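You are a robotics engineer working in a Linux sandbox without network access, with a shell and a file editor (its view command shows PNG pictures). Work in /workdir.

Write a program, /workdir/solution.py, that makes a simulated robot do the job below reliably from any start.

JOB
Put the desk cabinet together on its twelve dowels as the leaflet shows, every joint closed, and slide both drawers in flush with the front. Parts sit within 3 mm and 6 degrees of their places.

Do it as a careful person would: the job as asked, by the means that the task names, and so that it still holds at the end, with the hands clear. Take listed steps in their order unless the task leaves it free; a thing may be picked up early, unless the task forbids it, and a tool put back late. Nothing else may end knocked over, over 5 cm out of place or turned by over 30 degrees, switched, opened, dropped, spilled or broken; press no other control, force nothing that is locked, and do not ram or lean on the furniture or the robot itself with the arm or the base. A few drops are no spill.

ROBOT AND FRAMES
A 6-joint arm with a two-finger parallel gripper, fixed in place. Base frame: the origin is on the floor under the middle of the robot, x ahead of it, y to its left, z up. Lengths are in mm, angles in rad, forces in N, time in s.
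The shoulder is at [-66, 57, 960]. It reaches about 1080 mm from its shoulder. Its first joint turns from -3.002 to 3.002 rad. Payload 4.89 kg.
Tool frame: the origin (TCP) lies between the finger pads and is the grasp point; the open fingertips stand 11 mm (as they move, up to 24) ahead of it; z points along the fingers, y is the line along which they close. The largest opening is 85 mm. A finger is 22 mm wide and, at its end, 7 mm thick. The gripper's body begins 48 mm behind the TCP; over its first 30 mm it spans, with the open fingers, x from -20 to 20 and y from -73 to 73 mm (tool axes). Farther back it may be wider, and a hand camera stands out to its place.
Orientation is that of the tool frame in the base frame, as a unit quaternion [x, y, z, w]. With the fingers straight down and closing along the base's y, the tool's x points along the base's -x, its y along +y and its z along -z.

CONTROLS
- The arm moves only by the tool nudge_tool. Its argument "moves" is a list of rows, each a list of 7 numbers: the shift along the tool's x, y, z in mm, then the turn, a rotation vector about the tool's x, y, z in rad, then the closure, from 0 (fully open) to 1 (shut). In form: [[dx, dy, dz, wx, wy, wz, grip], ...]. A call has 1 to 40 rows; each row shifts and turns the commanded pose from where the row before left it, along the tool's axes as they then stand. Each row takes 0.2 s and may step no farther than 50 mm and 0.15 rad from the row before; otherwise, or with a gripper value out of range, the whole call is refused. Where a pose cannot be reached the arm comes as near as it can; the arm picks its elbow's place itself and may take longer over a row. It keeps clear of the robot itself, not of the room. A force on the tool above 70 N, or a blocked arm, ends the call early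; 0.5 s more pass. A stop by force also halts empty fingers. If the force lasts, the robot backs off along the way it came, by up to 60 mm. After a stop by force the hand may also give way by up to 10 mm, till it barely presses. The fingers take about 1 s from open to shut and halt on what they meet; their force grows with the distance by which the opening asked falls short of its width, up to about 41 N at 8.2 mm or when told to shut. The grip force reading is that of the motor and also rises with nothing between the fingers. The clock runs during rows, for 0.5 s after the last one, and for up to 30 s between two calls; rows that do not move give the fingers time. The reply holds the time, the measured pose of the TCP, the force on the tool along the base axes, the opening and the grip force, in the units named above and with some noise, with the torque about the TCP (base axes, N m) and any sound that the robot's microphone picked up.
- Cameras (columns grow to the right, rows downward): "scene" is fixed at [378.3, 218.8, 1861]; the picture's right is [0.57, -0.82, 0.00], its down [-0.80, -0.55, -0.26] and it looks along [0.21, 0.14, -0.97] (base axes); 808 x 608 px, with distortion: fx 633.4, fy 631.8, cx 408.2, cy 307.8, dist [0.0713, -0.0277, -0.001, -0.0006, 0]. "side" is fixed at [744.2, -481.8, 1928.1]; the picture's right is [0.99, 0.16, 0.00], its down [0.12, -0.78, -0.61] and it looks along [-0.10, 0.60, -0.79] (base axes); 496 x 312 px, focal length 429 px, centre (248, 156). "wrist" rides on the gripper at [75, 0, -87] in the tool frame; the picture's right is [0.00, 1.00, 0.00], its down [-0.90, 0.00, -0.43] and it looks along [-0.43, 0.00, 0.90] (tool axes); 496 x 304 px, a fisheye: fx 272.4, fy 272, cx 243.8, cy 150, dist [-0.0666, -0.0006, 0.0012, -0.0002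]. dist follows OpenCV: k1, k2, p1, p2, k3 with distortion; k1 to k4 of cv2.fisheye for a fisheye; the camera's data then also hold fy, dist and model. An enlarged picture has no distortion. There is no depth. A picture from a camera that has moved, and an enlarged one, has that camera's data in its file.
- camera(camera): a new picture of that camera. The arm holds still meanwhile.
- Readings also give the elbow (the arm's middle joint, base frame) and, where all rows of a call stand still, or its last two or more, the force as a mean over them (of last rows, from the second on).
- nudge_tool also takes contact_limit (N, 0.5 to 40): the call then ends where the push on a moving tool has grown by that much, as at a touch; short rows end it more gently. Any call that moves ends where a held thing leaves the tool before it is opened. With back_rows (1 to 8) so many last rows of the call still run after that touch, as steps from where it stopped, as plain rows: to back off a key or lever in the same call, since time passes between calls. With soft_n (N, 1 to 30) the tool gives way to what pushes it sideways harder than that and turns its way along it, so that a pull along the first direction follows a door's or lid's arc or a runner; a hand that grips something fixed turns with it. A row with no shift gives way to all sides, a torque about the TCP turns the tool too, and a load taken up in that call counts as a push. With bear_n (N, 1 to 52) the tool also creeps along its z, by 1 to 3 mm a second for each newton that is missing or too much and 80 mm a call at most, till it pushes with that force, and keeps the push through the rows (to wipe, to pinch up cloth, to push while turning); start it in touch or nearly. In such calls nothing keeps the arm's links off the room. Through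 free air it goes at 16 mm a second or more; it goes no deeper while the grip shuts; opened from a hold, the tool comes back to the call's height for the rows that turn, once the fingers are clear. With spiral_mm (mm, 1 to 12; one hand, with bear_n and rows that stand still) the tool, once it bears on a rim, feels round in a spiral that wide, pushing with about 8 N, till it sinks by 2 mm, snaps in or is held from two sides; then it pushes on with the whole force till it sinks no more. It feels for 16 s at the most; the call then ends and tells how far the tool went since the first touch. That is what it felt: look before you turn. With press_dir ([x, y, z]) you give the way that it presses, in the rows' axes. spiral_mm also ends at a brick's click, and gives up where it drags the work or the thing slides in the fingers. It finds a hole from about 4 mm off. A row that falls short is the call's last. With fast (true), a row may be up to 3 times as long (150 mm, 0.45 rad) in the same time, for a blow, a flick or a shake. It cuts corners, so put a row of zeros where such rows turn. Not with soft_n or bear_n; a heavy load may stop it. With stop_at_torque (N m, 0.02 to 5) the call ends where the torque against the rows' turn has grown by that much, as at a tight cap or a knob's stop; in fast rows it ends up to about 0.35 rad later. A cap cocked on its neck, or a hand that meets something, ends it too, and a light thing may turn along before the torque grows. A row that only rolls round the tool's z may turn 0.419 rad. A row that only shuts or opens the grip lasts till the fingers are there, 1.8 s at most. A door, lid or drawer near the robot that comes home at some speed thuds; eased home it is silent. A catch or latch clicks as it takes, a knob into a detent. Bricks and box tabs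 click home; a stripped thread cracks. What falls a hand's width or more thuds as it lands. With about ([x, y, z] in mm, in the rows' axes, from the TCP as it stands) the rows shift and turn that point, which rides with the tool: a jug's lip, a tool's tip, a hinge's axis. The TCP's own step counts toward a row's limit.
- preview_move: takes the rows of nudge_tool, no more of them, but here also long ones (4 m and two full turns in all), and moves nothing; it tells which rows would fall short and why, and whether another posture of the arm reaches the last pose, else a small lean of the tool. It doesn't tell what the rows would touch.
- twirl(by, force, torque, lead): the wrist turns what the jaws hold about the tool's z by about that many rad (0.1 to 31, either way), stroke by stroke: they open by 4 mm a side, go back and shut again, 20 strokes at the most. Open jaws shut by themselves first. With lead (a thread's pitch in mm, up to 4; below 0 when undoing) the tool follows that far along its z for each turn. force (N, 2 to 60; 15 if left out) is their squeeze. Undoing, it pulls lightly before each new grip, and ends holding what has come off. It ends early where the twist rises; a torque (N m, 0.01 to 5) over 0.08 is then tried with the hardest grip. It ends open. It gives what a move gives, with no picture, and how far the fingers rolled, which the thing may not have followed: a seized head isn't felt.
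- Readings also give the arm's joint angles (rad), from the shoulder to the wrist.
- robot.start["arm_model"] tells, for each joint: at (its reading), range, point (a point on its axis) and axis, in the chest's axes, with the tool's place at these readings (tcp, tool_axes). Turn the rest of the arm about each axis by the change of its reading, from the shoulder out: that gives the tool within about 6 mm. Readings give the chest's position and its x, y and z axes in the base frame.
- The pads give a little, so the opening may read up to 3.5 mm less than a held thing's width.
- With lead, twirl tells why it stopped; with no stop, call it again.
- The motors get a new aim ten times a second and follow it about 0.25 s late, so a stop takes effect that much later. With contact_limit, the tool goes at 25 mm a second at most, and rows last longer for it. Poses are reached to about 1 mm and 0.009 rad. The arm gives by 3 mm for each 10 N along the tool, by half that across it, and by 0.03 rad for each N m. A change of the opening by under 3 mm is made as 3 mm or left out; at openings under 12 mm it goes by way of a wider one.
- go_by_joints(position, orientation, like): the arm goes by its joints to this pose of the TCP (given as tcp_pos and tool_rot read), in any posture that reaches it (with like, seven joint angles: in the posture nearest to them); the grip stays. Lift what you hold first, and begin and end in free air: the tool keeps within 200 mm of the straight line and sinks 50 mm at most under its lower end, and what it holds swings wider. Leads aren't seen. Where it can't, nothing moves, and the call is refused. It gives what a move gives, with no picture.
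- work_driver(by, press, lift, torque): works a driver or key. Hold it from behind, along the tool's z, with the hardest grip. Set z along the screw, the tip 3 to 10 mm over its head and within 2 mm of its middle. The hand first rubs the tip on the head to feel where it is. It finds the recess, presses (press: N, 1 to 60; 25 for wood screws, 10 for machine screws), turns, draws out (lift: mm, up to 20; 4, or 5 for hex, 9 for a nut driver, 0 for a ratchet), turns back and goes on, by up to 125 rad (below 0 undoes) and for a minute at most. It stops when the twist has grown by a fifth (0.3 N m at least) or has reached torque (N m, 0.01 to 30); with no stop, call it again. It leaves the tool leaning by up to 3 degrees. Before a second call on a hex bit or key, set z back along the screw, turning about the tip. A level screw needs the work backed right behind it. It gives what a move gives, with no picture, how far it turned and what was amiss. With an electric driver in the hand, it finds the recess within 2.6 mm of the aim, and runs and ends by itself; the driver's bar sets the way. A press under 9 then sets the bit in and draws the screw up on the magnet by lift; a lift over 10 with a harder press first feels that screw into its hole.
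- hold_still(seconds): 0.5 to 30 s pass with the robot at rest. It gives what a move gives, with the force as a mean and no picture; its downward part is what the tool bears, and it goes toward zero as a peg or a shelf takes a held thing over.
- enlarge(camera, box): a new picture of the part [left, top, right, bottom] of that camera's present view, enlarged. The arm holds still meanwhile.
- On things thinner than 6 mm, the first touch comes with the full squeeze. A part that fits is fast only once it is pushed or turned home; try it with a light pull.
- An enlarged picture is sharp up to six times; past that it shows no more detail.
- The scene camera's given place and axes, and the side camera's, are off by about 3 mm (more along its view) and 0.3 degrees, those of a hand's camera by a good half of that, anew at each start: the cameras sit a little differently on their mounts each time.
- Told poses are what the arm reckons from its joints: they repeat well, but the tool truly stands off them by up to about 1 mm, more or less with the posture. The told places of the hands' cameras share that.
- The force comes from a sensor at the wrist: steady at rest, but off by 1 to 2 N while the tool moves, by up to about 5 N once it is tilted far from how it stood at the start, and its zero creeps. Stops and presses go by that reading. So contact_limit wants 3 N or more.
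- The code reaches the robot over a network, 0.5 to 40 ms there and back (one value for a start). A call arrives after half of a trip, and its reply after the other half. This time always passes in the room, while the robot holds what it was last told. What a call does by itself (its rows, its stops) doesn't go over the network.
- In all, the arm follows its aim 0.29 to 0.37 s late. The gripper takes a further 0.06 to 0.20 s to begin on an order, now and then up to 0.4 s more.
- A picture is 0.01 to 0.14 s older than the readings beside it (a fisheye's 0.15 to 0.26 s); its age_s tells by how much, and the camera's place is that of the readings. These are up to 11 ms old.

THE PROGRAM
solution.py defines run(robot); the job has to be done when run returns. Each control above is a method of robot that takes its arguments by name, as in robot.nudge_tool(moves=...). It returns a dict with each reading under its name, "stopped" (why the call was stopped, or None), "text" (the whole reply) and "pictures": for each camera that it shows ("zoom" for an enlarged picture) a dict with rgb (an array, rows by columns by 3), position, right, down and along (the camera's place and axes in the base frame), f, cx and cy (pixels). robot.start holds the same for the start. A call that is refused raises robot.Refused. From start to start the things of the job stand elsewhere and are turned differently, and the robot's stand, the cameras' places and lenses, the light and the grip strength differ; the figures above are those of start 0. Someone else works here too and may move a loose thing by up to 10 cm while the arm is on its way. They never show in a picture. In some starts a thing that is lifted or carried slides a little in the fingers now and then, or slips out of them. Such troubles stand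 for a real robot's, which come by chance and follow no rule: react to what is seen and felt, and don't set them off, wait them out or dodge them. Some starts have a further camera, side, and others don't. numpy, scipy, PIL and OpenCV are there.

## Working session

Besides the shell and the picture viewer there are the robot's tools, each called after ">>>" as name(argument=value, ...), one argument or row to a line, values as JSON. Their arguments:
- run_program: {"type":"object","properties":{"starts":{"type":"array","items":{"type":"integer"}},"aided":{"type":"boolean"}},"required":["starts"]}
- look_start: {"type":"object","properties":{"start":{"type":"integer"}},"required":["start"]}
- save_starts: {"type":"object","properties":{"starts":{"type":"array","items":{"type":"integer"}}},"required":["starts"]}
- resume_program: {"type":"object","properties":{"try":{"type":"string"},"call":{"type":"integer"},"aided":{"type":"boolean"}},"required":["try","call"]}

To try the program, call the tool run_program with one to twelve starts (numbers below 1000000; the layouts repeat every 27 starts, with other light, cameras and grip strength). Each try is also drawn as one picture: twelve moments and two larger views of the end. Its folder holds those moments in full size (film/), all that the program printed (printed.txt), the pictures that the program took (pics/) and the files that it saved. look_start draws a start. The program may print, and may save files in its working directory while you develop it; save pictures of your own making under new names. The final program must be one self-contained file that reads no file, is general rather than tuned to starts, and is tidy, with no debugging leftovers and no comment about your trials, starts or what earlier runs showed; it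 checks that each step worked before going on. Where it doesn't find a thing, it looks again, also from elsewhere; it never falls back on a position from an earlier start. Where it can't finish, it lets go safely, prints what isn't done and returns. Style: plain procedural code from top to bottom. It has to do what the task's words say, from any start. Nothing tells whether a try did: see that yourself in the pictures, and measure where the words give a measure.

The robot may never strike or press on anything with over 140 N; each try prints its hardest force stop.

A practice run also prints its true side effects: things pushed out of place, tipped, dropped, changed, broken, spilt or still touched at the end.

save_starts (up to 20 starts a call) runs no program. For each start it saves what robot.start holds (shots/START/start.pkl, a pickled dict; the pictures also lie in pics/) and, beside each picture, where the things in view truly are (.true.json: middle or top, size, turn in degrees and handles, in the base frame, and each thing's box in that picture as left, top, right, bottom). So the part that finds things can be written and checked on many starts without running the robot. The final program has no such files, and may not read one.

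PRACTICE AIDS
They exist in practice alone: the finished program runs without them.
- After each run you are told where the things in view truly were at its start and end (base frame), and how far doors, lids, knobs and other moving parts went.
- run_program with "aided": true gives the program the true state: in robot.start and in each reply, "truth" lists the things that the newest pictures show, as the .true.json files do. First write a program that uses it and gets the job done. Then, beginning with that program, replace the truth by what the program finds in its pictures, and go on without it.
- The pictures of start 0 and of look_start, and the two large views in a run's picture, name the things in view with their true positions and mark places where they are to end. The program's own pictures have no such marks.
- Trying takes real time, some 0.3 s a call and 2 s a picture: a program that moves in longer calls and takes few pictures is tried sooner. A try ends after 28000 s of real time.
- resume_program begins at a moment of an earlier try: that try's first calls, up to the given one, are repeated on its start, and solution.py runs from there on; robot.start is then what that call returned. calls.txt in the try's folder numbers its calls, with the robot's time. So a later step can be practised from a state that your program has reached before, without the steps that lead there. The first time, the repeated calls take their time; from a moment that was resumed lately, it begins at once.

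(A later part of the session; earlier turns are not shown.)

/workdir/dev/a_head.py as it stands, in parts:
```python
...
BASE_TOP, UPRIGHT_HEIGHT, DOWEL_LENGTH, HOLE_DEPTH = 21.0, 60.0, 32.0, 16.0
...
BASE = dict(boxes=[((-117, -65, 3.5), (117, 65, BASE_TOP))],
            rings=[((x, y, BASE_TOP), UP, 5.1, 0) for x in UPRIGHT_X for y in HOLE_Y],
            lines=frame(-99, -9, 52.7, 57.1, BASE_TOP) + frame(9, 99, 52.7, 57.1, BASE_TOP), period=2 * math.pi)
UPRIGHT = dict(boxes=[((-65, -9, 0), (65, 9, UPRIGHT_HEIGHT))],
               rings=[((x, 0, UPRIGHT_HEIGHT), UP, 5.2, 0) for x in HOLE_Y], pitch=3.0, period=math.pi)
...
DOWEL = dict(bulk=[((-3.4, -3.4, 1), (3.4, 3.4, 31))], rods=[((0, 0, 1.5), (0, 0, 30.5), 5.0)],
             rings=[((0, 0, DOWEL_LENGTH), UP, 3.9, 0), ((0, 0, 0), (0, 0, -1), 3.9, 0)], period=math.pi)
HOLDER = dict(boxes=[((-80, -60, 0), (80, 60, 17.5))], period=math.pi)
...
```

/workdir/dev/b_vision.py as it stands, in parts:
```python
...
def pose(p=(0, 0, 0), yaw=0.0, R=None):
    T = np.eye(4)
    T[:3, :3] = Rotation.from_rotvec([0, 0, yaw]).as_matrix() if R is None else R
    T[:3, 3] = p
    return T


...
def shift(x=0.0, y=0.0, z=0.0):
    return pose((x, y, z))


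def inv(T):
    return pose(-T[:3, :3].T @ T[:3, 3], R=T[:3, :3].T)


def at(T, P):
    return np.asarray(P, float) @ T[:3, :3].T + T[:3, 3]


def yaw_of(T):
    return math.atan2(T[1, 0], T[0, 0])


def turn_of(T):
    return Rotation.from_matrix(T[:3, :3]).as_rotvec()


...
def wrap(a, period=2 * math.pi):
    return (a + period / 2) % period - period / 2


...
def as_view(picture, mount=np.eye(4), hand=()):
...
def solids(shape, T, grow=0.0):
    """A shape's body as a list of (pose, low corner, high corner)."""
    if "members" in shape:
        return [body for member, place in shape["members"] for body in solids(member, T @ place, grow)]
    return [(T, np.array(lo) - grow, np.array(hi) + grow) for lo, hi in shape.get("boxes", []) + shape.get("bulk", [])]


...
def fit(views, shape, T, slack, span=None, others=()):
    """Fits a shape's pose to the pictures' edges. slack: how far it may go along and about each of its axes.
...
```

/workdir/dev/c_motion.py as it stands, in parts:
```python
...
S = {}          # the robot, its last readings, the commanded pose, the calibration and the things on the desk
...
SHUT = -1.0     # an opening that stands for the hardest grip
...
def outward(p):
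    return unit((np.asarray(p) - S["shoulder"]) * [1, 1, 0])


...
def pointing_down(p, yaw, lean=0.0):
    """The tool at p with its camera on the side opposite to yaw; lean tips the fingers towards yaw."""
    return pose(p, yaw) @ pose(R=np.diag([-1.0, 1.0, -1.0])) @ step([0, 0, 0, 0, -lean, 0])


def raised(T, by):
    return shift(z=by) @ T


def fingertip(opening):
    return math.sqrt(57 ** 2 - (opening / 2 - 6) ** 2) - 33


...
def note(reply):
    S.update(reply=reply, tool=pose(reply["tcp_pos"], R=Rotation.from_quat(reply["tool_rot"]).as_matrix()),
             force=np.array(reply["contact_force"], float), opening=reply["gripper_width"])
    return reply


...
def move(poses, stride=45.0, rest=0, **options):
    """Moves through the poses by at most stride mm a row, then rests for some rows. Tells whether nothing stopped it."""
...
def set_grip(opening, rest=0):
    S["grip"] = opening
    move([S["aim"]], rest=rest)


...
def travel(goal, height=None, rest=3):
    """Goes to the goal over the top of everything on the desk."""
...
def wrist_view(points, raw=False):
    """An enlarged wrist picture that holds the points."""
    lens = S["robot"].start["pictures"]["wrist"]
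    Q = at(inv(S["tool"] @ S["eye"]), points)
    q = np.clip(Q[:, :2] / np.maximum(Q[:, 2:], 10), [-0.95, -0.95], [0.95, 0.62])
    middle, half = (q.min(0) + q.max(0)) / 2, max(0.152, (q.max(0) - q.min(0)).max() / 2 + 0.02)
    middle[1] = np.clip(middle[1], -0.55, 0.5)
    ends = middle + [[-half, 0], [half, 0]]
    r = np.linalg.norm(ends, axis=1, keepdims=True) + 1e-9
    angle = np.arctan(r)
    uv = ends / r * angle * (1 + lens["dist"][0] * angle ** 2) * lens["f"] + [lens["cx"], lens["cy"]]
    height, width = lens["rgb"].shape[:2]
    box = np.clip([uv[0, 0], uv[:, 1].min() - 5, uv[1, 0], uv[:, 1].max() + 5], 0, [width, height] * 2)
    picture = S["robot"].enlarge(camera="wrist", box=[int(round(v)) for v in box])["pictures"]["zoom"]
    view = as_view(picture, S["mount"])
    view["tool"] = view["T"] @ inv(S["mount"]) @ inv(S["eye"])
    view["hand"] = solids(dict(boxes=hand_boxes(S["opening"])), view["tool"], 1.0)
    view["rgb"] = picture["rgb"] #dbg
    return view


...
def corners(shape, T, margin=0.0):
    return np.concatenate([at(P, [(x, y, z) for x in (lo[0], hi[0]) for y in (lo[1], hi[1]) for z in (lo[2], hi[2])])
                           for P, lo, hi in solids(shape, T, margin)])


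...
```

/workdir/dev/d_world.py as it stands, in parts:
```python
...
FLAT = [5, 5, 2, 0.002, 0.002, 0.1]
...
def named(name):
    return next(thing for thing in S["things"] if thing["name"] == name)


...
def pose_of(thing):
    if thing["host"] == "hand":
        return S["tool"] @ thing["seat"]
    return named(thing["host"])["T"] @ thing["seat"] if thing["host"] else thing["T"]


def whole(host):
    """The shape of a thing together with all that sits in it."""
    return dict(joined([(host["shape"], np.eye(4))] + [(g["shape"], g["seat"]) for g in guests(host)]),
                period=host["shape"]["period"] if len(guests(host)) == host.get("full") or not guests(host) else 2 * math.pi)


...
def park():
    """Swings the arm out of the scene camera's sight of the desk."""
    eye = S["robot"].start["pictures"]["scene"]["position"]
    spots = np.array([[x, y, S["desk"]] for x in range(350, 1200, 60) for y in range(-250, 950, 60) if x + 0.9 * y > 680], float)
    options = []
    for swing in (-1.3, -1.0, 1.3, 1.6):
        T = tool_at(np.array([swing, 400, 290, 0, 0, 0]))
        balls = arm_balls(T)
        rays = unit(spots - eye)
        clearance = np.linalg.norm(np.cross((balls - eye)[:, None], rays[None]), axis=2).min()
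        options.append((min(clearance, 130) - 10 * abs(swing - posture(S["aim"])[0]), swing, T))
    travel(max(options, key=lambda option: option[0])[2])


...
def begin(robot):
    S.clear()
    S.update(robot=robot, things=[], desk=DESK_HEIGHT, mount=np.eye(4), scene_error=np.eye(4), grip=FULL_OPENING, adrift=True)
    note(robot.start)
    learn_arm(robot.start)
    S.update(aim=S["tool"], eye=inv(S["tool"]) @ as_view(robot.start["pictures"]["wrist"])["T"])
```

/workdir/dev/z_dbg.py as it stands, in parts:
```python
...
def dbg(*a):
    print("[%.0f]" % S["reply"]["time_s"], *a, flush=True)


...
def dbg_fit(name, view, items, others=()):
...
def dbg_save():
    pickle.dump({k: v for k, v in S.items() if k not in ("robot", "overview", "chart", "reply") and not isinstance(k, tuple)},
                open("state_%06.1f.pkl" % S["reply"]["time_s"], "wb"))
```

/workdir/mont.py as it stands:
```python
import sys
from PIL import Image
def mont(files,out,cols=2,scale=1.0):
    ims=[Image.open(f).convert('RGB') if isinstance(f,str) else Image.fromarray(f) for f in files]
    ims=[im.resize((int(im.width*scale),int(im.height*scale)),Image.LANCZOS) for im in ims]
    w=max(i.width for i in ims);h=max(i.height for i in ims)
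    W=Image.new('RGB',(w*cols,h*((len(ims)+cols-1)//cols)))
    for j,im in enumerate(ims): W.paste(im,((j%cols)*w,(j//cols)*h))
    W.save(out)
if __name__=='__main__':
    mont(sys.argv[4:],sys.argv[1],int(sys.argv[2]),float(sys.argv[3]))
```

```bash
cd /workdir; cat dev/z_dbg.py dev/x1.py dev/build.py; ls runs runs/010_start2; cat runs/010_start2/printed.txt | cut -c1-400
```

```text
# ---- debugging
import pickle, time, os
np.set_printoptions(precision=2, suppress=True, linewidth=170)
DBG = dict(n=0, t0=time.time())


def dbg(*a):
    print("[%.0f]" % S["reply"]["time_s"], *a, flush=True)


def dbg_move(reply, options):
    if options or reply["stopped"] or "out of reach" in reply["text"] or "sound" in reply["text"] or "heard" in reply["text"]:
        extra = [l for l in reply["text"].split("\n") if l.split(":")[0] not in ("time_s", "tcp_pos", "tool_rot", "contact_force", "moment", "gripper_width",
                 "grasp_force", "joint angles", "elbow", "chest position", "chest axes", "mean force") and not l.startswith("joints allow")]
        dbg("     mv", options, "p", S["tool"][:3, 3], "F", S["force"], "M", reply["moment"], "w", S["opening"], " / ".join(extra)[:230])


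def dbg_fit(name, view, items, others=()):
    im = cv2.resize(view["rgb"], None, fx=1.5, fy=1.5, interpolation=cv2.INTER_CUBIC)
    for shape, T in items:
        p = edge_profiles(view, shape, T, others, 2)
        if p:
            w, v = nearest_edge(p, offsets(p, T), 1.2)
            for q, x in zip(p["uv"], v):
                cv2.circle(im, tuple(int(a) for a in np.round(((q + 0.5) * 1.5 - 0.5) * 8)), 9, (0, 255, 0) if x > 0.4 else (255, 0, 0), -1, cv2.LINE_AA, 3)
    DBG["n"] += 1
    cv2.putText(im, "%d %s t=%.0f" % (DBG["n"], name, S["reply"]["time_s"]), (5, 22), 0, 0.7, (255, 255, 0), 2)
    cv2.imwrite("f%03d_%s.jpg" % (DBG["n"], name.replace(" ", "_")), im[..., ::-1], [cv2.IMWRITE_JPEG_QUALITY, 85])


def dbg_save():
    pickle.dump({k: v for k, v in S.items() if k not in ("robot", "overview", "chart", "reply") and not isinstance(k, tuple)},
                open("state_%06.1f.pkl" % S["reply"]["time_s"], "wb"))


def run(robot):
    begin(robot); first_survey(); calibrate(); dbg_save()
    base, block = named("base"), named("dowel block")
    for k, (hx, hy, off) in enumerate([(-108, -40, 0), (-108, 40, 0), (0, -40, 1.2), (0, 40, 2.5)]):
        d = named("dowel %d" % (k + 1))
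        yaw = math.atan2(*outward(pose_of(d)[:3, 3])[1::-1])
        S["grip"] = 28
        G = pointing_down(at(pose_of(d), (0, 0, 32 - 13 + 24)), yaw)
        travel(raised(G, 45))
        v = wrist_view(corners(HOLDER, block["T"], 10))
        block["T"], sc, _ = fit([v], whole(block), block["T"], FLAT, (10, 10, 0, 0, 0, .05))
        dbg("block", block["T"][:3, 3], sc); dbg_fit("block", v, [(whole(block), block["T"])])
        P = pose(pose_of(d)[:3, 3], yaw); P[2, 3] = S["desk"] + 6
        G = pointing_down(at(P, (0, 0, 32 - 13 + 24)), yaw)
        move([raised(G, 20)]); move([G], 4, contact_limit=5)
        set_grip(SHUT, 2); dbg("gripped", S["opening"], S["force"], S["reply"]["grasp_force"], S["tool"][:3, 3] - G[:3, 3])
        d.update(host="hand", seat=inv(S["tool"]) @ P)
        move([raised(G, 6)], 2); dbg("lift", S["force"])
        move([raised(G, 30)], 8)
        H = pose(at(base["T"], (hx, hy, BASE_TOP)), yaw)
        travel(raised(H, 20) @ inv(d["seat"]))
        v = wrist_view(corners(BASE, base["T"], 5))
        base["T"], sc, _ = fit([v], whole(base), base["T"], FLAT, (5, 5, 0, 0, 0, .02), solids(DOWEL, pose_of(d), 3))
        dbg("base", base["T"][:3, 3], math.degrees(yaw_of(base["T"])), sc); dbg_fit("base", v, [(whole(base), base["T"])])
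        v = wrist_view(corners(DOWEL, pose_of(d), 8))
        T0 = v["tool"] @ d["seat"]
        T, sc, _ = fit([v], DOWEL, T0, [2, .5, 2, .005, .1, 0], (4, 0, 4, 0, .1, 0))
        dbg("in hand", (inv(T0) @ T)[:3, 3], turn_of(inv(T0) @ T) * 1000, sc); dbg_fit("held", v, [(DOWEL, T)])
        H = pose(at(base["T"], (hx + off, hy, BASE_TOP)), yaw)
        E = H @ inv(d["seat"])
        move([raised(E, 3)], rest=2); dbg("hover err", S["tool"][:3, 3] - E[:3, 3])
        if k == 0:
            for z in range(1, -22, -2):
                move([raised(E, z)], 1, rest=2); dbg(z, S["tool"][:3, 3] - E[:3, 3], S["force"])
                if S["force"][2] > 35: break
        else:
            move([raised(E, -18)], 1, contact_limit=6); dbg(S["tool"][:3, 3] - E[:3, 3])
            if (S["tool"][2, 3] - E[2, 3]) > -3:
                move([S["aim"]], rest=3, bear_n=20, spiral_mm=4); dbg(S["tool"][:3, 3] - E[:3, 3])
            move([S["aim"]], rest=12, bear_n=30); dbg(S["tool"][:3, 3] - E[:3, 3])
        set_grip(28, 2); dbg("open", S["tool"][:3, 3] - E[:3, 3], S["force"])
        d.update(host="base", seat=shift(hx, hy, 5))
        move([raised(E, 25)], 10, rest=3); dbg("aim err", S["tool"][:3, 3] - S["aim"][:3, 3])
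        v = wrist_view(corners(DOWEL, pose_of(d), 12))
        T, sc, _ = fit([v], DOWEL, pose_of(d), [.3, .3, 5, .005, .005, 0], (0, 0, 6, 0, 0, 0), solids(BASE, base["T"]))
        dbg("seated", (inv(base["T"]) @ T)[:3, 3], sc); dbg_fit("seated", v, [(DOWEL, T)], solids(BASE, base["T"]))
    dbg("real", time.time() - DBG["t0"])
import sys,re
a=sys.argv[1:]
final='final' in a
files=['a_head.py','b_vision.py','c_motion.py','d_world.py']+[f for f in a if f.endswith('.py')]
if not [f for f in a if f.endswith('.py')]: files+=['e_task.py','f_run.py']
s=''.join(open('/workdir/dev/'+f).read() for f in files)
if final: s=''.join(l for l in s.splitlines(True) if not l.rstrip().endswith('#dbg'))
else: s+=open('/workdir/dev/z_dbg.py').read()
compile(s,'s','exec');open('/workdir/solution.py','w').write(s)
runs:
002_start2
003_start2
004_start2
005_start2
006_start2
007_start2
008_start2
009_start2
010_start2

runs/010_start2:
calls.txt
f001_block.jpg
f002_base.jpg
f003_held.jpg
f004_seated.jpg
f005_block.jpg
f006_base.jpg
f007_held.jpg
f008_seated.jpg
f009_block.jpg
f010_base.jpg
f011_held.jpg
f012_seated.jpg
f013_block.jpg
f014_base.jpg
f015_held.jpg
f016_seated.jpg
film
film.png
pics
printed.txt
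solution.py
state_0042.0.pkl
[7] leaflet [885.39 449.77 740.61] -35 0.99
[7] top [572.58 663.48 741.52] 70 0.88
[7] base [705.12 284.97 741.65] 23 0.96
[7] drawer 1 [923.97 228.68 740.38] -58 0.98
[7] drawer 2 [1114.48  144.12  740.16] -107 0.93
[7] dowel block [513.07 387.28 743.1 ] -50 0.87
[7] rack [922.78 -93.54 741.28] -35 0.93
[7] upright 1 [1079.86  -99.67  739.47] 44 0.92
[7] upright 2 [757.63 109.8  740.13] -110 0.94
[7] upright 3 [852.73  29.4  739.73] 64 0.92
[19] cal [704.11 284.71 738.07] [  0.83   3.87 408.52] 0.98
[23] cal [704.14 284.72 737.96] [ -3.28   2.82 408.19] 0.99
[28] cal [704.57 285.06 738.18] [ -4.57  -1.11 407.4 ] 0.99
[32] cal [703.4  284.05 738.32] [ -0.42   4.25 407.03] 0.99
[37] cal [702.99 284.8  738.16] [  4.4   -0.26 408.32] 0.99
[42] cal [703.6  285.53 738.44] [  0.38  -3.34 407.02] 0.99
[42] calibrated [703.63 284.86 740.06] 23.35686529295455 [ 0.64  0.29 -1.55] [-3.9  -0.7  -0.76] rms 0.2346792389383821
[48] block [511.69 387.24 740.38] 0.8434824270558473
[51]      mv {'contact_limit': 5} p [442.4 408.4 789.7] F [-0.2 -0.3  0.6] M [0.02, -0.01, 0.01] w 28.4 
[53] gripped 10.0 [ 0.  -0.1  0.7] 31.8 [-0.05  1.11  0.64]
[54] lift [ 0.  -0.2 -0.3]
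[60] base [703.86 284.94 739.88] 23.351707270536192 0.9472529552907158
[60] in hand [-3.16 -0.03  0.48] [-2.83 98.76  0.09] 0.6610124758383102
[61] hover err [-0.52  0.41  3.64]
[62] 1 [-0.42  0.01  1.34] [ 0.1 -0.2  1.1]
[64] -1 [-0.32  0.21 -0.56] [ 0.1 -0.3  0.7]
[65] -3 [-0.12  0.11 -2.96] [ 0.  -1.1 -0.2]
[67] -5 [ 0.08  0.01 -3.56] [-0.5 -1.3  4.4]
[68] -7 [-0.22 -0.09 -4.46] [-0.5 -0.9  5.5]
[70] -9 [-0.02  0.01 -5.56] [-1.9 -1.3  8.6]
[71] -11 [-0.02  0.01 -6.86] [-2.1 -1.3 10.3]
[72] -13 [ 0.08  0.11 -8.06] [-3.  -1.1 13.2]
[74] -15 [ 0.28  0.01 -9.06] [-3.2 -1.4 14.6]
[75] -17 [  0.58   0.01 -10.96] [-3.7 -1.9 15.6]
[77] -19 [  0.58   0.01 -11.86] [-2.2 -0.1 16.7]
[78] -21 [  0.88   0.41 -13.46] [-1.7  0.4 16.4]
[80] open [  0.88   0.41 -13.46] [-0.2 -0.4  0.4]
[82] aim err [-0.21 -0.31  0.03]
[82] seated [-107.74  -39.69    8.  ] 0.5652436258345086
[86] block [511.59 387.17 740.34] 0.8674546998244288
[89]      mv {'contact_limit': 5} p [468.6 376.6 789.5] F [-0.3  0.2  0.5] M [-0.04, -0.05, 0.0] w 27.5 
[91] gripped 10.0 [-0.6 -0.2  0.3] 31.3 [ 0.44 -0.04  0.54]
[92] lift [-0.6 -0.1 -0.5]
[97] base [703.8  284.92 739.59] 23.28173438712346 0.8256208344750985
[97] in hand [-0.07 -0.01 -3.5 ] [-0.36 86.72  0.01] 0.5257484050349289
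[98] hover err [-0.02  0.57  3.71]
[101]      mv {'contact_limit': 6} p [588.8 279.1 800.9] F [-0.3  0.1  0.8] M [0.0, -0.01, 0.01] w 10.0 stopped in row 10: the force on the tool changed by as much as was asked; the commanded pose now lies on the row's line, as far along as the tool got
[101] [-0.42  0.17 -3.19]
[104]      mv {'bear_n': 30} p [590.2 280.2 785.1] F [-2.9  1.7 29.5] M [-0.08, 0.18, 0.05] w 10.0 
[104] [  0.98   1.27 -18.99]
[106] open [  1.38   1.67 -19.29] [-0.5 -0.2  1.5]
[108] aim err [ -0.83  -1.04 -12.9 ]
[108] seated [-107.81   39.78   -0.33] 0.42592545045200997
[113] block [511.68 387.14 740.87] 0.8751458371060078
[116]      mv {'contact_limit': 5} p [493.7 345.9 789.6] F [-0.6  0.4  0.4] M [-0.06, -0.07, 0.01] w 27.5 
[117] gripped 10.0 [-0.4  0.4  0.6] 31.9 [-0.38 -0.14  0.54]
[119] lift [-0.6 -0.2 -0.2]
[124] base [703.7  284.79 740.5 ] 23.35924864743691 0.816311335164578
[124] in hand [-3.37 -0.01  0.66] [ 0.53 95.59 -0.03] 0.5762076668490032
[125] hover err [-0.1   0.39  3.57]
[127]      mv {'contact_limit': 6} p [720.2 248.8 803.9] F [-0.7  0.6  0.8] M [-0.1, -0.08, 0.02] w 10.0 stopped in row 9: the force on the tool changed by as much as was asked; the commanded pose now lies on the row's line, as far along as the tool got
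[127] [-0.1   0.39 -1.13]
[132]      mv {'bear_n': 20, 'spiral_mm': 4} p [720.5 248.7 793. ] F [ 0.1 -0.7  0.9] M [0.02, 0.0, 0.0] w 10.0 the tool went since the first touch: [0.3, 0.0, -11.1] / stopped in row 4: it sank and bears again, or is held from two sides; the commanded pose is now the measured one
[132] [  0.2    0.29 -12.03]
[135]      mv {'bear_n': 30} p [721.5 249.7 785.3] F [-6.5  0.2 29.6] M [-0.1, 0.16, 0.0] w 10.0 
[135] [  1.2    1.29 -19.73]
[138] open [  1.4    1.49 -19.63] [-0.3  0.2  0.3]
[140] aim err [ -0.45  -0.9  -14.59]
[140] seated [  0.16 -40.15  -0.19] 0.41175736600999024
[145] block [511.49 387.36 740.61] 0.8717033352439424
[147]      mv {'contact_limit': 5} p [520.2 315.7 788.8] F [-0.6  0.1 -0.3] M [-0.04, -0.05, 0.02] w 27.5 
[149] gripped 10.0 [-0.6  0.5  0.3] 31.8 [ 0.5  -0.02 -0.16]
[150] lift [-0.9  0.4  0. ]
[155] base [704.01 285.   739.54] 23.412667274539906 0.7939904763291998
[155] in hand [-0.82 -0.28 -1.53] [ 1.06 61.91 -0.02] 0.5786355837055986
[156] hover err [-0.35  0.43  3.09]
[158]      mv {'contact_limit': 6} p [690.8 323.2 803.9] F [-0.3  0.3  0.8] M [-0.05, -0.01, 0.0] w 10.0 stopped in row 7: the force on the tool changed by as much as was asked; the commanded pose now lies on the row's line, as far along as the tool got
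[158] [-0.15  0.53  0.49]
[165]      mv {'bear_n': 20, 'spiral_mm': 4} p [688.  322.2 794.2] F [-0.2 -0.5  1. ] M [0.07, -0.09, 0.0] w 9.5 the tool went since the first touch: [-2.9, -1.0, -9.5] / stopped in row 4: it sank and bears again, or is held from two sides; the commanded pose is now the measured one
[165] [-2.95 -0.47 -9.21]
[168]      mv {'bear_n': 30} p [688.9 323.2 785.3] F [-5.1 -0.2 29.1] M [-0.16, 0.23, 0.01] w 9.5 
[168] [ -2.05   0.53 -18.11]
[170] open [ -1.95   0.63 -18.11] [0.3 0.  0.6]
[172] aim err [ -0.8   -0.27 -14.51]
[172] seated [ 0.06 40.3  10.1 ] 0.6379739373957815
[172] real 158.93864917755127
```

```bash
cd /workdir; python3 mont.py pics/a.png 3 0.8 runs/010_start2/f003_held.jpg runs/010_start2/f004_seated.jpg runs/010_start2/f007_held.jpg runs/010_start2/f008_seated.jpg runs/010_start2/f014_base.jpg runs/010_start2/f016_seated.jpg
```

```text
(no output)
```

View /workdir/pics/a.png

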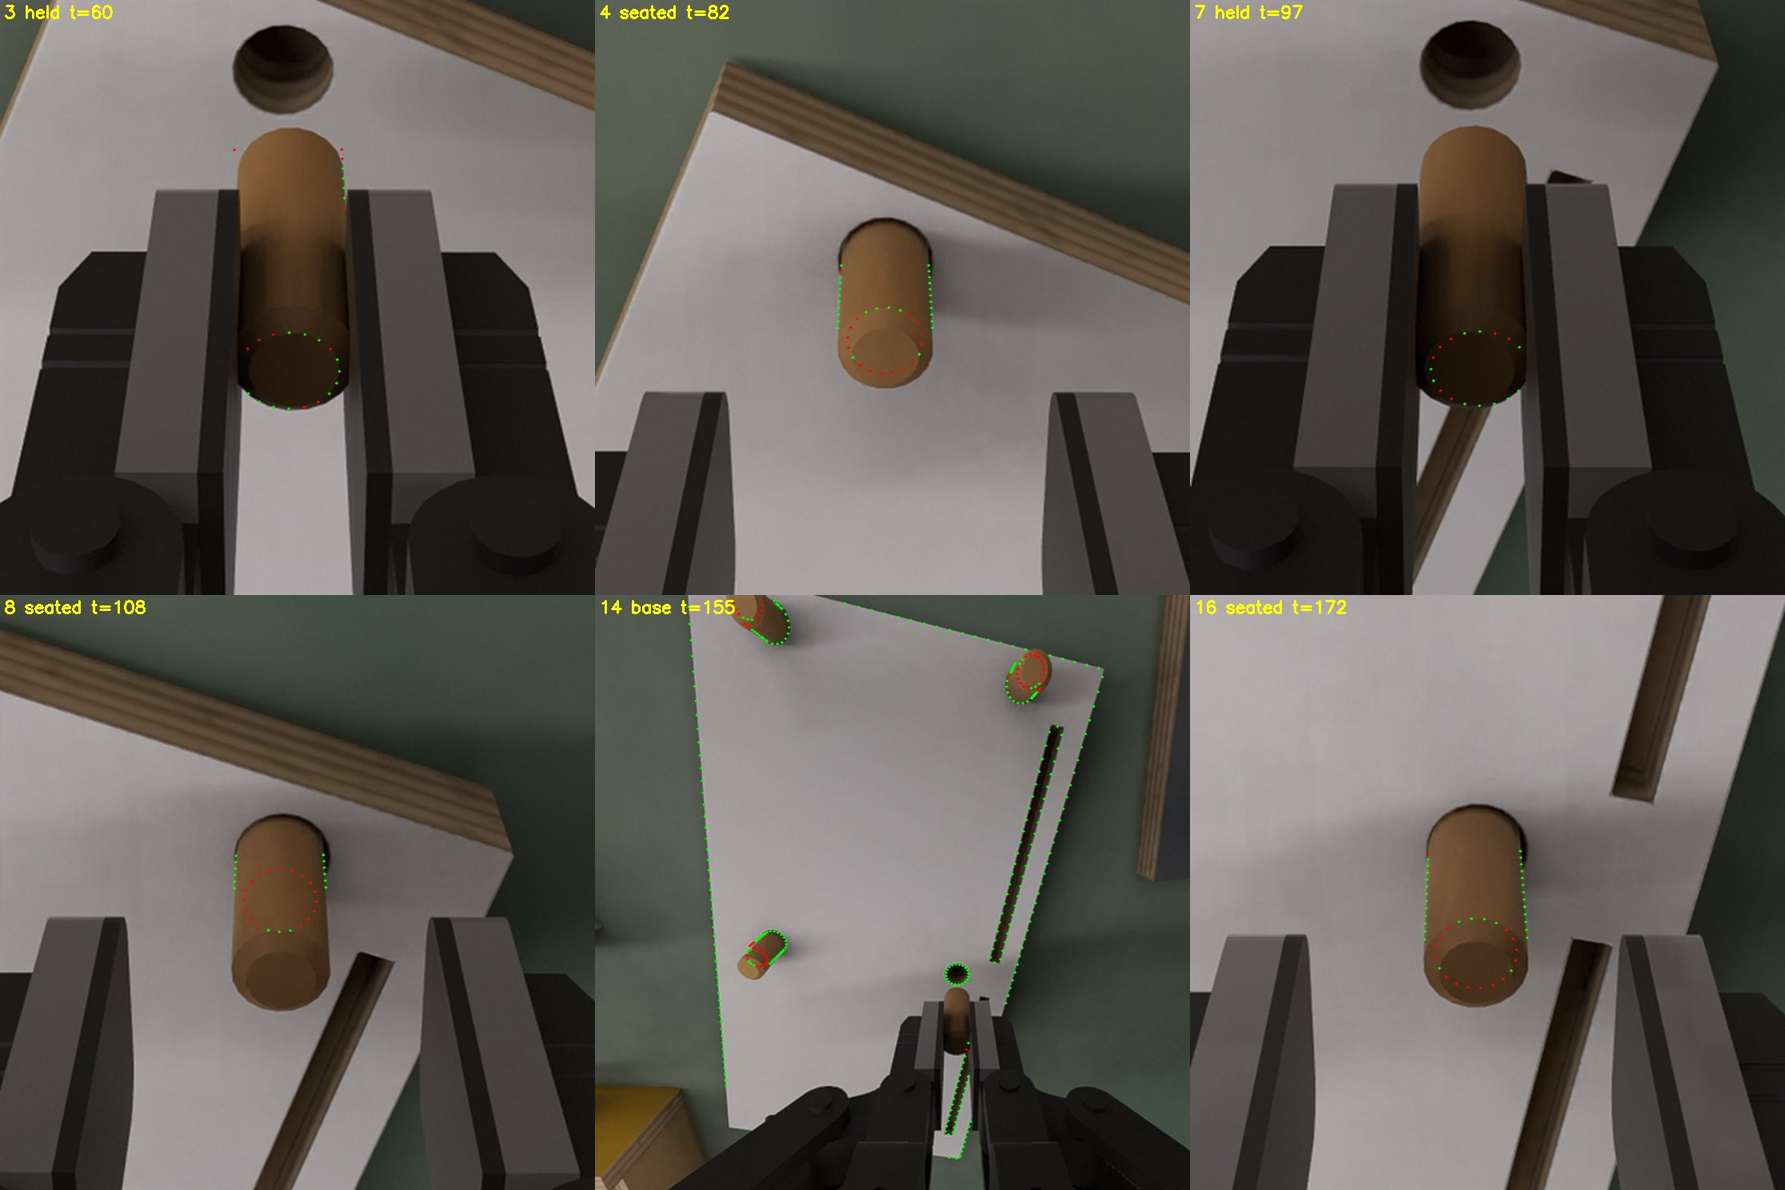

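```bash
cd /workdir; tail -5 runs/010_start2/calls.txt | cut -c1-200
cat > dev/x2.py <<'EOF'


def load(robot, path):
    begin(robot) if "arm_model" in robot.start else None
    S.update(pickle.load(open(path, "rb")))
    S.update(robot=robot, adrift=True)
    note(robot.start)
    S["aim"] = S["tool"]


def run(robot):
    print(list(robot.start.keys()), list(robot.start.get("pictures", {}).keys()))
    load(robot, "/workdir/runs/010_start2/state_0042.0.pkl")
    base = named("base")
    S["grip"] = SHUT
    move([raised(S["aim"], 20)])
    for k, (hx, hy) in enumerate([(-108, -40), (-108, 40), (0, -40), (0, 40)]):
        p = at(base["T"], (hx, hy, BASE_TOP + fingertip(0)))
        E = pointing_down(p, math.atan2(*outward(p)[1::-1]))
        travel(raised(E, 32), 100)
        move([raised(E, 5)], 2, contact_limit=4)
        dbg("touch", S["tool"][:3, 3] - E[:3, 3])
        z0 = S["tool"][2, 3] - E[2, 3]
        if k < 2:
            for z in np.arange(z0 - 2, -12, -2.5):
                move([raised(E, z)], 3, rest=2); dbg(round(z, 1), S["tool"][:3, 3] - E[:3, 3], S["force"])
                if S["force"][2] > 48: break
        else:
            move([raised(E, -2)], 3 if k == 2 else 8, rest=2); dbg(S["tool"][:3, 3] - E[:3, 3], S["force"])
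            move([S["aim"]], rest=4); dbg(S["tool"][:3, 3] - E[:3, 3], S["force"])
        move([raised(E, 32)], 20, rest=2)
        move([raised(E, 5)], 2, contact_limit=4)
        dbg("touch again", S["tool"][:3, 3] - E[:3, 3])
        move([raised(E, 40)], 20, rest=2)
    p = at(base["T"], (54, 0, BASE_TOP + fingertip(0)))
    E = pointing_down(p, math.atan2(*outward(p)[1::-1]))
    travel(raised(E, 10), 100)
    move([raised(E, -5)], 2, contact_limit=4)
    dbg("touch base", S["tool"][:3, 3] - E[:3, 3])
    move([raised(E, 60)], 20, rest=2)
EOF
python3 dev/build.py x2.py
```

```text
92 164.6 s nudge_tool
93 167.8 s nudge_tool
94 170.3 s nudge_tool
95 172.5 s nudge_tool
96 172.5 s enlarge
```

>>> resume_program(
  try="010_start2",
  call=96,
)

```text
start 2: the program crashed; ended at 172 s after 0 calls; force stops 0; side effects: none; picture: runs/011_start2/film.png
truly, at the start (base frame, mm): cabinet base middle [704.0, 285.0, 750.0], turned 23.0 degrees; beech dowel middle [442.0, 408.0, 762.0], turned -50.0 degrees; beech dowel middle [468.0, 377.0, 762.0], turned -50.0 degrees; beech dowel middle [494.0, 346.0, 762.0], turned -50.0 degrees; beech dowel middle [520.0, 316.0, 762.0], turned -50.0 degrees; beech dowel middle [473.0, 433.0, 762.0], turned -50.0 degrees; beech dowel middle [499.0, 403.0, 762.0], turned -50.0 degrees; beech dowel middle [525.0, 372.0, 762.0], turned -50.0 degrees; beech dowel middle [550.0, 341.0, 762.0], turned -50.0 degrees; beech dowel middle [504.0, 459.0, 762.0], turned -50.0 degrees; beech dowel middle [529.0, 428.0, 762.0], turned -50.0 degrees; beech dowel middle [555.0, 398.0, 762.0], turned -50.0 degrees; beech dowel middle [581.0, 367.0, 762.0], turned -50.0 degrees; cabinet upright middle [756.0, 110.0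, 770.0], turned 160.0 degrees; cabinet upright middle [851.0, 30.0, 770.0], turned 154.0 degrees; cabinet upright middle [1077.0, -98.0, 770.0], turned -45.0 degrees
truly, at the end (base frame, mm): cabinet base middle [703.0, 285.0, 750.0], turned 23.0 degrees; beech dowel middle [620.0, 206.0, 765.0], turned -52.0 degrees; beech dowel middle [589.0, 279.0, 768.0], turned -52.0 degrees; beech dowel middle [720.0, 249.0, 768.0], turned -49.0 degrees; beech dowel middle [688.0, 322.0, 769.0], turned -45.0 degrees; beech dowel middle [473.0, 433.0, 762.0], turned -50.0 degrees; beech dowel middle [499.0, 403.0, 762.0], turned -50.0 degrees; beech dowel middle [525.0, 372.0, 762.0], turned -50.0 degrees; beech dowel middle [550.0, 341.0, 762.0], turned -50.0 degrees; beech dowel middle [504.0, 459.0, 762.0], turned -50.0 degrees; beech dowel middle [529.0, 428.0, 762.0], turned -50.0 degrees; beech dowel middle [555.0, 398.0, 762.0], turned -50.0 degrees; beech dowel middle [581.0, 367.0, 762.0], turned -50.0 degrees; cabinet upright middle [756.0, 110.0, 770.0], turned 160.0 degrees; cabinet upright middle [851.0, 30.0, 770.0], turned 154.0 degrees; cabinet upright middle [1077.0, -98.0, 770.0], turned -45.0 degrees
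['stopped', 'text', 'time_s', 'tcp_pos', 'tool_rot', 'contact_force', 'moment', 'gripper_width', 'grasp_force', 'joint angles', 'elbow', 'chest position', 'chest axes', '4.55 times; it has an f, cx and cy of its own', 'pictures', 'arm_model'] ['zoom']
Traceback (most recent call last):
  File "solution.py", line 795, in run
    load(robot, "/workdir/runs/010_start2/state_0042.0.pkl")
    ~~~~^^^^^^^^^^^^^^^^^^^^^^^^^^^^^^^^^^^^^^^^^^^^^^^^^^^^
  File "solution.py", line 786, in load
    begin(robot) if "arm_model" in robot.start else None
    ~~~~~^^^^^^^
  File "solution.py", line 782, in begin
    S.update(aim=S["tool"], eye=inv(S["tool"]) @ as_view(robot.start["pictures"]["wrist"])["T"])
                                                         ~~~~~~~~~~~~~~~~~~~~~~~^^^^^^^^^
KeyError: 'wrist'
```

```bash
cd /workdir; python3 - <<'EOF'
import re
p='dev/c_motion.py'; s=open(p).read()
s=s.replace('''lens = S["robot"].start["pictures"]["wrist"]''','''lens = S["lens"]''')
open(p,'w').write(s)
p='dev/d_world.py'; s=open(p).read()
s=s.replace('''    eye = S["robot"].start["pictures"]["scene"]["position"]\n''','''    eye = S["overview"]["T"][:3, 3]\n''')
s=s.replace('''    S.update(aim=S["tool"], eye=inv(S["tool"]) @ as_view(robot.start["pictures"]["wrist"])["T"])''','''    pictures = robot.start["pictures"]
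    S.update(aim=S["tool"], lens=pictures["wrist"], eye=inv(S["tool"]) @ as_view(pictures["wrist"])["T"], overview=as_view(pictures["scene"]))''')
open(p,'w').write(s)
p='dev/z_dbg.py'; s=open(p).read()
s+='''

def load(robot, path):
    S.update(pickle.load(open(path, "rb")))
    st = pickle.load(open("/workdir/shots/%d/start.pkl" % (int(path.split("start")[1].split("/")[0]) % 27), "rb"))
    S.setdefault("lens", st["pictures"]["wrist"]); S.setdefault("overview", as_view(st["pictures"]["scene"]))
    S.update(robot=robot, adrift=True)
    note(robot.start)
    S["aim"] = S["tool"]
'''
s=s.replace('("robot", "overview", "chart", "reply")','("robot", "chart", "reply")')
open(p,'w').write(s)
p='dev/x2.py'; s=open(p).read()
s=s[s.index('\n\ndef run'):].replace('    print(list(robot.start.keys()), list(robot.start.get("pictures", {}).keys()))\n','')
open(p,'w').write(s)
EOF
python3 dev/build.py x2.py
```

```text
(no output)
```

>>> resume_program(
  try="010_start2",
  call=96,
)

```text
start 2: the program ran to its end; ended at 258 s after 58 calls; force stops 0; side effects: none; picture: runs/012_start2/film.png
truly, at the start (base frame, mm): cabinet base middle [704.0, 285.0, 750.0], turned 23.0 degrees; beech dowel middle [442.0, 408.0, 762.0], turned -50.0 degrees; beech dowel middle [468.0, 377.0, 762.0], turned -50.0 degrees; beech dowel middle [494.0, 346.0, 762.0], turned -50.0 degrees; beech dowel middle [520.0, 316.0, 762.0], turned -50.0 degrees; beech dowel middle [473.0, 433.0, 762.0], turned -50.0 degrees; beech dowel middle [499.0, 403.0, 762.0], turned -50.0 degrees; beech dowel middle [525.0, 372.0, 762.0], turned -50.0 degrees; beech dowel middle [550.0, 341.0, 762.0], turned -50.0 degrees; beech dowel middle [504.0, 459.0, 762.0], turned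 -50.0 degrees; beech dowel middle [529.0, 428.0, 762.0], turned -50.0 degrees; beech dowel middle [555.0, 398.0, 762.0], turned -50.0 degrees; beech dowel middle [581.0, 367.0, 762.0], turned -50.0 degrees; cabinet upright middle [756.0, 110.0, 770.0], turned 160.0 degrees; cabinet upright middle [851.0, 30.0, 770.0], turned 154.0 degrees; cabinet upright middle [1077.0, -98.0, 770.0], turned -45.0 degrees
truly, at the end (base frame, mm): cabinet base middle [704.0, 286.0, 750.0], turned 23.0 degrees; beech dowel middle [621.0, 206.0, 764.0], turned -52.0 degrees; beech dowel middle [589.0, 279.0, 764.0], turned -52.0 degrees; beech dowel middle [720.0, 249.0, 766.0], turned -49.0 degrees; beech dowel middle [689.0, 322.0, 766.0], turned -45.0 degrees; beech dowel middle [473.0, 433.0, 762.0], turned -50.0 degrees; beech dowel middle [499.0, 403.0, 762.0], turned -50.0 degrees; beech dowel middle [525.0, 372.0, 762.0], turned -50.0 degrees; beech dowel middle [550.0, 341.0, 762.0], turned -50.0 degrees; beech dowel middle [504.0, 459.0, 762.0], turned -50.0 degrees; beech dowel middle [529.0, 428.0, 762.0], turned -50.0 degrees; beech dowel middle [555.0, 398.0, 762.0], turned -50.0 degrees; beech dowel middle [581.0, 367.0, 762.0], turned -50.0 degrees; cabinet upright middle [756.0, 110.0, 770.0], turned 160.0 degrees; cabinet upright middle [851.0, 30.0, 770.0], turned 154.0 degrees; cabinet upright middle [1077.0, -98.0, 770.0], turned -45.0 degrees
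ong as the tool got
[202] touch [ 0.28  0.13 23.65]
[203] 21.7 [ 0.38  0.13 23.55] [-1.1 -0.3  5. ]
[205] 19.2 [ 0.38  0.13 23.45] [-2.7 -0.7 10.2]
[206] 16.7 [ 0.68  0.23 23.25] [-3.5 -1.1 16.8]
[207] 14.2 [ 0.78 -0.07 23.15] [-2.5 -0.6 20. ]
[208] 11.7 [ 0.78  0.13 22.75] [-2.5 -2.  24.9]
[209] 9.2 [ 1.08 -0.07 22.45] [-4.1 -3.1 30.1]
[211] 6.7 [ 0.98 -0.07 22.05] [-5.5 -3.4 36.6]
[212] 4.2 [ 0.48 -0.27 20.55] [-7.1 -4.  38.8]
[213] 1.7 [ 0.18 -0.47 18.65] [-7.8 -3.4 39.9]
[214] -0.8 [ 0.28 -0.47 18.65] [-11.4  -3.2  44.9]
[215] -3.3 [ 0.28 -0.37 18.55] [-11.9  -5.4  51.8]
[219]      mv {'contact_limit': 4} p [588.9 278.4 804.3] F [-0.7  0.4  0.9] M [-0.06, -0.1, 0.02] w 0.0 stopped in row 9: the force on the tool changed by as much as was asked; the commanded pose now lies on the row's line, as far along as the tool got
[219] touch again [ 0.28 -0.37 19.55]
[226]      mv {'contact_limit': 4} p [719.4 248.4 808.3] F [-0.7  0.6  1.2] M [-0.08, -0.07, 0.01] w 0.0 stopped in row 7: the force on the tool changed by as much as was asked; the commanded pose now lies on the row's line, as far along as the tool got
[226] touch [-0.09  0.26 23.55]
[229] [ 0.21 -1.24 21.55] [-13.5  -6.4  51.3]
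[231] [-0.09 -1.34 20.55] [-13.3  -6.7  49.2]
[234]      mv {'contact_limit': 4} p [719.9 248.1 805.7] F [-0.6  0.3  1. ] M [-0.05, -0.08, 0.03] w 0.0 stopped in row 9: the force on the tool changed by as much as was asked; the commanded pose now lies on the row's line, as far along as the tool got
[234] touch again [ 0.41 -0.04 20.95]
[242]      mv {'contact_limit': 4} p [687.5 321.3 808.6] F [0.  0.2 1.3] M [-0.04, 0.01, 0.02] w 0.0 stopped in row 7: the force on the tool changed by as much as was asked; the commanded pose now lies on the row's line, as far along as the tool got
[242] touch [-0.27 -0.29 23.85]
[244] [ 1.23 -0.29 21.85] [-11.4  -5.7  50.6]
[245] [ 0.93 -0.29 20.85] [-12.4  -6.6  48. ]
[248]      mv {'contact_limit': 4} p [688.1 321.4 805.9] F [-0.6  0.6  1. ] M [-0.08, -0.05, 0.02] w 0.0 stopped in row 8: the force on the tool changed by as much as was asked; the commanded pose now lies on the row's line, as far along as the tool got
[248] touch again [ 0.33 -0.19 21.15]
[256]      mv {'contact_limit': 4} p [753.8 306.1 784.9] F [-0.1  0.4  1.5] M [-0.04, -0.02, 0.01] w 0.0 stopped in row 8: the force on the tool changed by as much as was asked; the commanded pose now lies on the row's line, as far along as the tool got
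[256] touch base [ 0.6  -0.17  0.15]
```

```bash
cd /workdir; head -30 runs/012_start2/printed.txt | cut -c1-200; cat runs/012_start2/calls.txt | tail -3
```

```text
[180]      mv {'contact_limit': 4} p [620.3 205.3 804.7] F [-0.2  0.3  1.1] M [-0.07, -0.01, 0.02] w 0.0 stopped in row 9: the force on the tool changed by as much as was asked; the commanded pose now
[180] touch [-0.04 -0.02 19.95]
[182] 18.0 [-0.14  0.08 19.85] [-1.  -0.2  5.6]
[183] 15.5 [-0.14  0.08 19.75] [-2.2 -0.3 10.2]
[184] 13.0 [-0.14  0.08 19.55] [-3.9 -0.5 16.7]
[185] 10.5 [-0.04 -0.12 19.45] [-5.1 -1.5 21.3]
[186] 8.0 [ 0.16 -0.52 18.95] [-5.  -3.2 26.2]
[188] 5.5 [ 0.16 -0.52 18.95] [-6.4 -3.2 31.1]
[189] 3.0 [ 0.26 -0.62 18.65] [-8.2 -3.2 37.9]
[190] 0.5 [ 0.26 -0.62 18.65] [-9.1 -4.1 42.7]
[191] -2.0 [ 0.36 -0.82 18.55] [-11.   -4.5  49.7]
[195]      mv {'contact_limit': 4} p [620.5 205.4 804.2] F [0.1 0.  0.9] M [0.0, 0.02, 0.01] w 0.0 stopped in row 9: the force on the tool changed by as much as was asked; the commanded pose now lies 
[195] touch again [ 0.16  0.08 19.45]
[202]      mv {'contact_limit': 4} p [588.9 278.9 808.4] F [-0.4 -0.5  0.6] M [0.07, -0.04, 0.01] w 0.0 stopped in row 7: the force on the tool changed by as much as was asked; the commanded pose now 
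[202] touch [ 0.28  0.13 23.65]
[203] 21.7 [ 0.38  0.13 23.55] [-1.1 -0.3  5. ]
[205] 19.2 [ 0.38  0.13 23.45] [-2.7 -0.7 10.2]
[206] 16.7 [ 0.68  0.23 23.25] [-3.5 -1.1 16.8]
[207] 14.2 [ 0.78 -0.07 23.15] [-2.5 -0.6 20. ]
[208] 11.7 [ 0.78  0.13 22.75] [-2.5 -2.  24.9]
[209] 9.2 [ 1.08 -0.07 22.45] [-4.1 -3.1 30.1]
[211] 6.7 [ 0.98 -0.07 22.05] [-5.5 -3.4 36.6]
[212] 4.2 [ 0.48 -0.27 20.55] [-7.1 -4.  38.8]
[213] 1.7 [ 0.18 -0.47 18.65] [-7.8 -3.4 39.9]
[214] -0.8 [ 0.28 -0.47 18.65] [-11.4  -3.2  44.9]
[215] -3.3 [ 0.28 -0.37 18.55] [-11.9  -5.4  51.8]
[219]      mv {'contact_limit': 4} p [588.9 278.4 804.3] F [-0.7  0.4  0.9] M [-0.06, -0.1, 0.02] w 0.0 stopped in row 9: the force on the tool changed by as much as was asked; the commanded pose now 
[219] touch again [ 0.28 -0.37 19.55]
[226]      mv {'contact_limit': 4} p [719.4 248.4 808.3] F [-0.7  0.6  1.2] M [-0.08, -0.07, 0.01] w 0.0 stopped in row 7: the force on the tool changed by as much as was asked; the commanded pose now
[226] touch [-0.09  0.26 23.55]
152 253.8 s nudge_tool
153 255.9 s nudge_tool
154 257.5 s nudge_tool
```

```bash
cd /workdir; cat > dev/x3.py <<'EOF'


def push(E, top, goal, stepN=12, tries=14):
    tare = S["force"].copy()
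    start = S["aim"]
    for k in range(tries):
        F = S["force"] - tare
        deeper = np.clip((top - F[2]) * 0.4, -2, stepN * 0.4)
        d = np.array([0.15 * F[0], 0.15 * F[1], -deeper]) - 0.09 * deeper * outward(E[:3, 3])
        before = S["tool"][2, 3]
        move([pose(d) @ S["aim"]], 4, rest=2)
        dbg("   ", S["tool"][:3, 3] - E[:3, 3], "aim", S["aim"][:3, 3] - E[:3, 3], "F", S["force"] - tare, "M", S["reply"]["moment"], "rot", turn_of(S["tool"] @ inv(E)) * 1000)
        if S["tool"][2, 3] - E[2, 3] < goal or (F[2] > top - 4 and before - S["tool"][2, 3] < 0.15):
            break
    move([raised(start, S["tool"][2, 3] - start[2, 3])], 8, rest=2)
    dbg("   relaxed", S["tool"][:3, 3] - E[:3, 3], S["force"] - tare)


def top_push(hx, hy, high=32, goal=18.7):
    base = named("base")
    p = at(base["T"], (hx, hy, BASE_TOP + fingertip(0)))
    E = pointing_down(p, math.atan2(*outward(p)[1::-1]))
    travel(raised(E, high), 100)
    set_grip(SHUT)
    move([raised(E, 5)], 2, contact_limit=4)
    S["aim"] = raised(E, S["tool"][2, 3] - E[2, 3]); S["adrift"] = False
    push(E, 55, goal)
    move([raised(E, high + 10)], 20, rest=2)


def run(robot):
    load(robot, "/workdir/runs/010_start2/state_0042.0.pkl")
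    base, block = named("base"), named("dowel block")
    S["grip"] = SHUT
    for k in range(4):
        named("dowel %d" % (k + 1)).update(host="base", seat=shift([-108, -108, 0, 0][k], [-40, 40][k % 2], 8))
    top_push(0, -40); top_push(0, 40)
    for k, (hx, hy) in [(4, (108, -40)), (5, (108, 40))]:
        d = named("dowel %d" % (k + 1))
        yaw = math.atan2(*outward(pose_of(d)[:3, 3])[1::-1])
        S["grip"] = 28
        G = pointing_down(at(pose_of(d), (0, 0, 32 - 13 + 24)), yaw)
        travel(raised(G, 45))
        v = wrist_view(corners(HOLDER, block["T"], 10))
        block["T"], sc, _ = fit([v], whole(block), block["T"], FLAT, (10, 10, 0, 0, 0, .05))
        P = pose(pose_of(d)[:3, 3], yaw); P[2, 3] = S["desk"] + 6
        G = pointing_down(at(P, (0, 0, 32 - 16 + 24)), yaw)
        move([raised(G, 20)]); move([G], 4, contact_limit=5)
        set_grip(SHUT, 2); dbg("gripped", S["opening"], S["force"], S["reply"]["grasp_force"], S["tool"][:3, 3] - G[:3, 3])
        d.update(host="hand", seat=inv(S["tool"]) @ P)
        move([raised(G, 30)], 8)
        H = pose(at(base["T"], (hx, hy, BASE_TOP)), yaw)
        travel(raised(H, 20) @ inv(d["seat"]))
        v = wrist_view(corners(BASE, base["T"], 5))
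        base["T"], sc, _ = fit([v], whole(base), base["T"], FLAT, (5, 5, 0, 0, 0, .02), solids(DOWEL, pose_of(d), 3))
        dbg("base", base["T"][:3, 3], math.degrees(yaw_of(base["T"])), sc)
        H = pose(at(base["T"], (hx, hy, BASE_TOP)), yaw)
        E = H @ inv(d["seat"])
        move([raised(E, 2)], rest=2)
        push(E, 25, -13, stepN=6)
        set_grip(28, 2)
        d.update(host="base", seat=shift(hx, hy, 8))
        move([raised(E, 12)], 10)
        top_push(hx, hy, 34)
    dbg_save()
    up = named("upright 2")
    yaw = yaw_of(up["T"]); 
    if math.cos(yaw - math.atan2(*outward(up["T"][:3, 3])[1::-1])) < 0: yaw += math.pi
    S["grip"] = 45
    travel(raised(pointing_down(at(up["T"], (0, 0, 60)), yaw), 70))
    v = wrist_view(corners(UPRIGHT, up["T"], 10))
    up["T"], sc, _ = fit([v], UPRIGHT, up["T"], [5, 5, 0.01, 0.001, 0.001, 0.1], (10, 10, 0, 0, 0, .05)); dbg("upright", up["T"][:3, 3], sc); dbg_fit("up", v, [(UPRIGHT, up["T"])])
    yaw += wrap(yaw_of(up["T"]) - yaw, math.pi)
    P = pose(up["T"][:3, 3], yaw)
    G = pointing_down(at(P, (0, 0, 60 - 26 + 24)), yaw)
    move([raised(G, 30)]); move([G], 4, contact_limit=5)
    set_grip(SHUT, 2); dbg("gripped", S["opening"], S["force"], S["reply"]["grasp_force"], S["tool"][:3, 3] - G[:3, 3])
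    up.update(host="hand", seat=inv(G) @ P)
    move([raised(G, 30)], 8, rest=3); dbg("weight", S["force"], S["reply"]["moment"])
    H = base["T"] @ pose((0, 0, BASE_TOP), math.pi / 2)
    if math.cos(yaw_of(H) - 0.4) < 0: H = H @ pose(yaw=math.pi)
    travel(raised(H, 40) @ inv(up["seat"]))
    v = wrist_view(corners(BASE, base["T"], 5))
    base["T"], sc, _ = fit([v], whole(base), base["T"], FLAT, (5, 5, 0, 0, 0, .02), solids(UPRIGHT, pose_of(up), 3)); dbg_fit("base", v, [(whole(base), base["T"])], solids(UPRIGHT, pose_of(up), 3))
    dbg("base", base["T"][:3, 3], math.degrees(yaw_of(base["T"])), sc)
    v = wrist_view(corners(UPRIGHT, pose_of(up), 8))
    T0 = v["tool"] @ up["seat"]
    T, sc, _ = fit([v], UPRIGHT, T0, [2, .5, 2, .005, .1, 0.005], (4, 0, 4, 0, .1, 0))
    dbg("in hand", (inv(T0) @ T)[:3, 3], turn_of(inv(T0) @ T) * 1000, sc); dbg_fit("held", v, [(UPRIGHT, T)])
    H2 = base["T"] @ pose((0, 0, BASE_TOP), math.pi / 2)
    H = H2 if math.cos(yaw_of(H2) - yaw_of(H)) > 0 else H2 @ pose(yaw=math.pi)
    E = H @ inv(up["seat"])
    move([raised(E, 21)], rest=2)
    push(E, 30, -0.5, stepN=8, tries=22)
    set_grip(45, 2)
    move([raised(E, 40)], 10, rest=2)
    up.update(host="base", seat=inv(base["T"]) @ H)
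    set_grip(SHUT)
    E = pointing_down(at(H, (0, 0, 60 + 24)), yaw_of(H))
    move([raised(E, -2)], 2, contact_limit=4)
    S["aim"] = raised(E, S["tool"][2, 3] - E[2, 3]); S["adrift"] = False
    push(E, 60, -0.8)
    move([raised(E, 60)], 20, rest=2)
    v = wrist_view(corners(BASE, base["T"], 5)); dbg_fit("end", v, [(whole(base), base["T"])])
    dbg_save()
EOF
python3 dev/build.py x3.py
```

```text
(no output)
```

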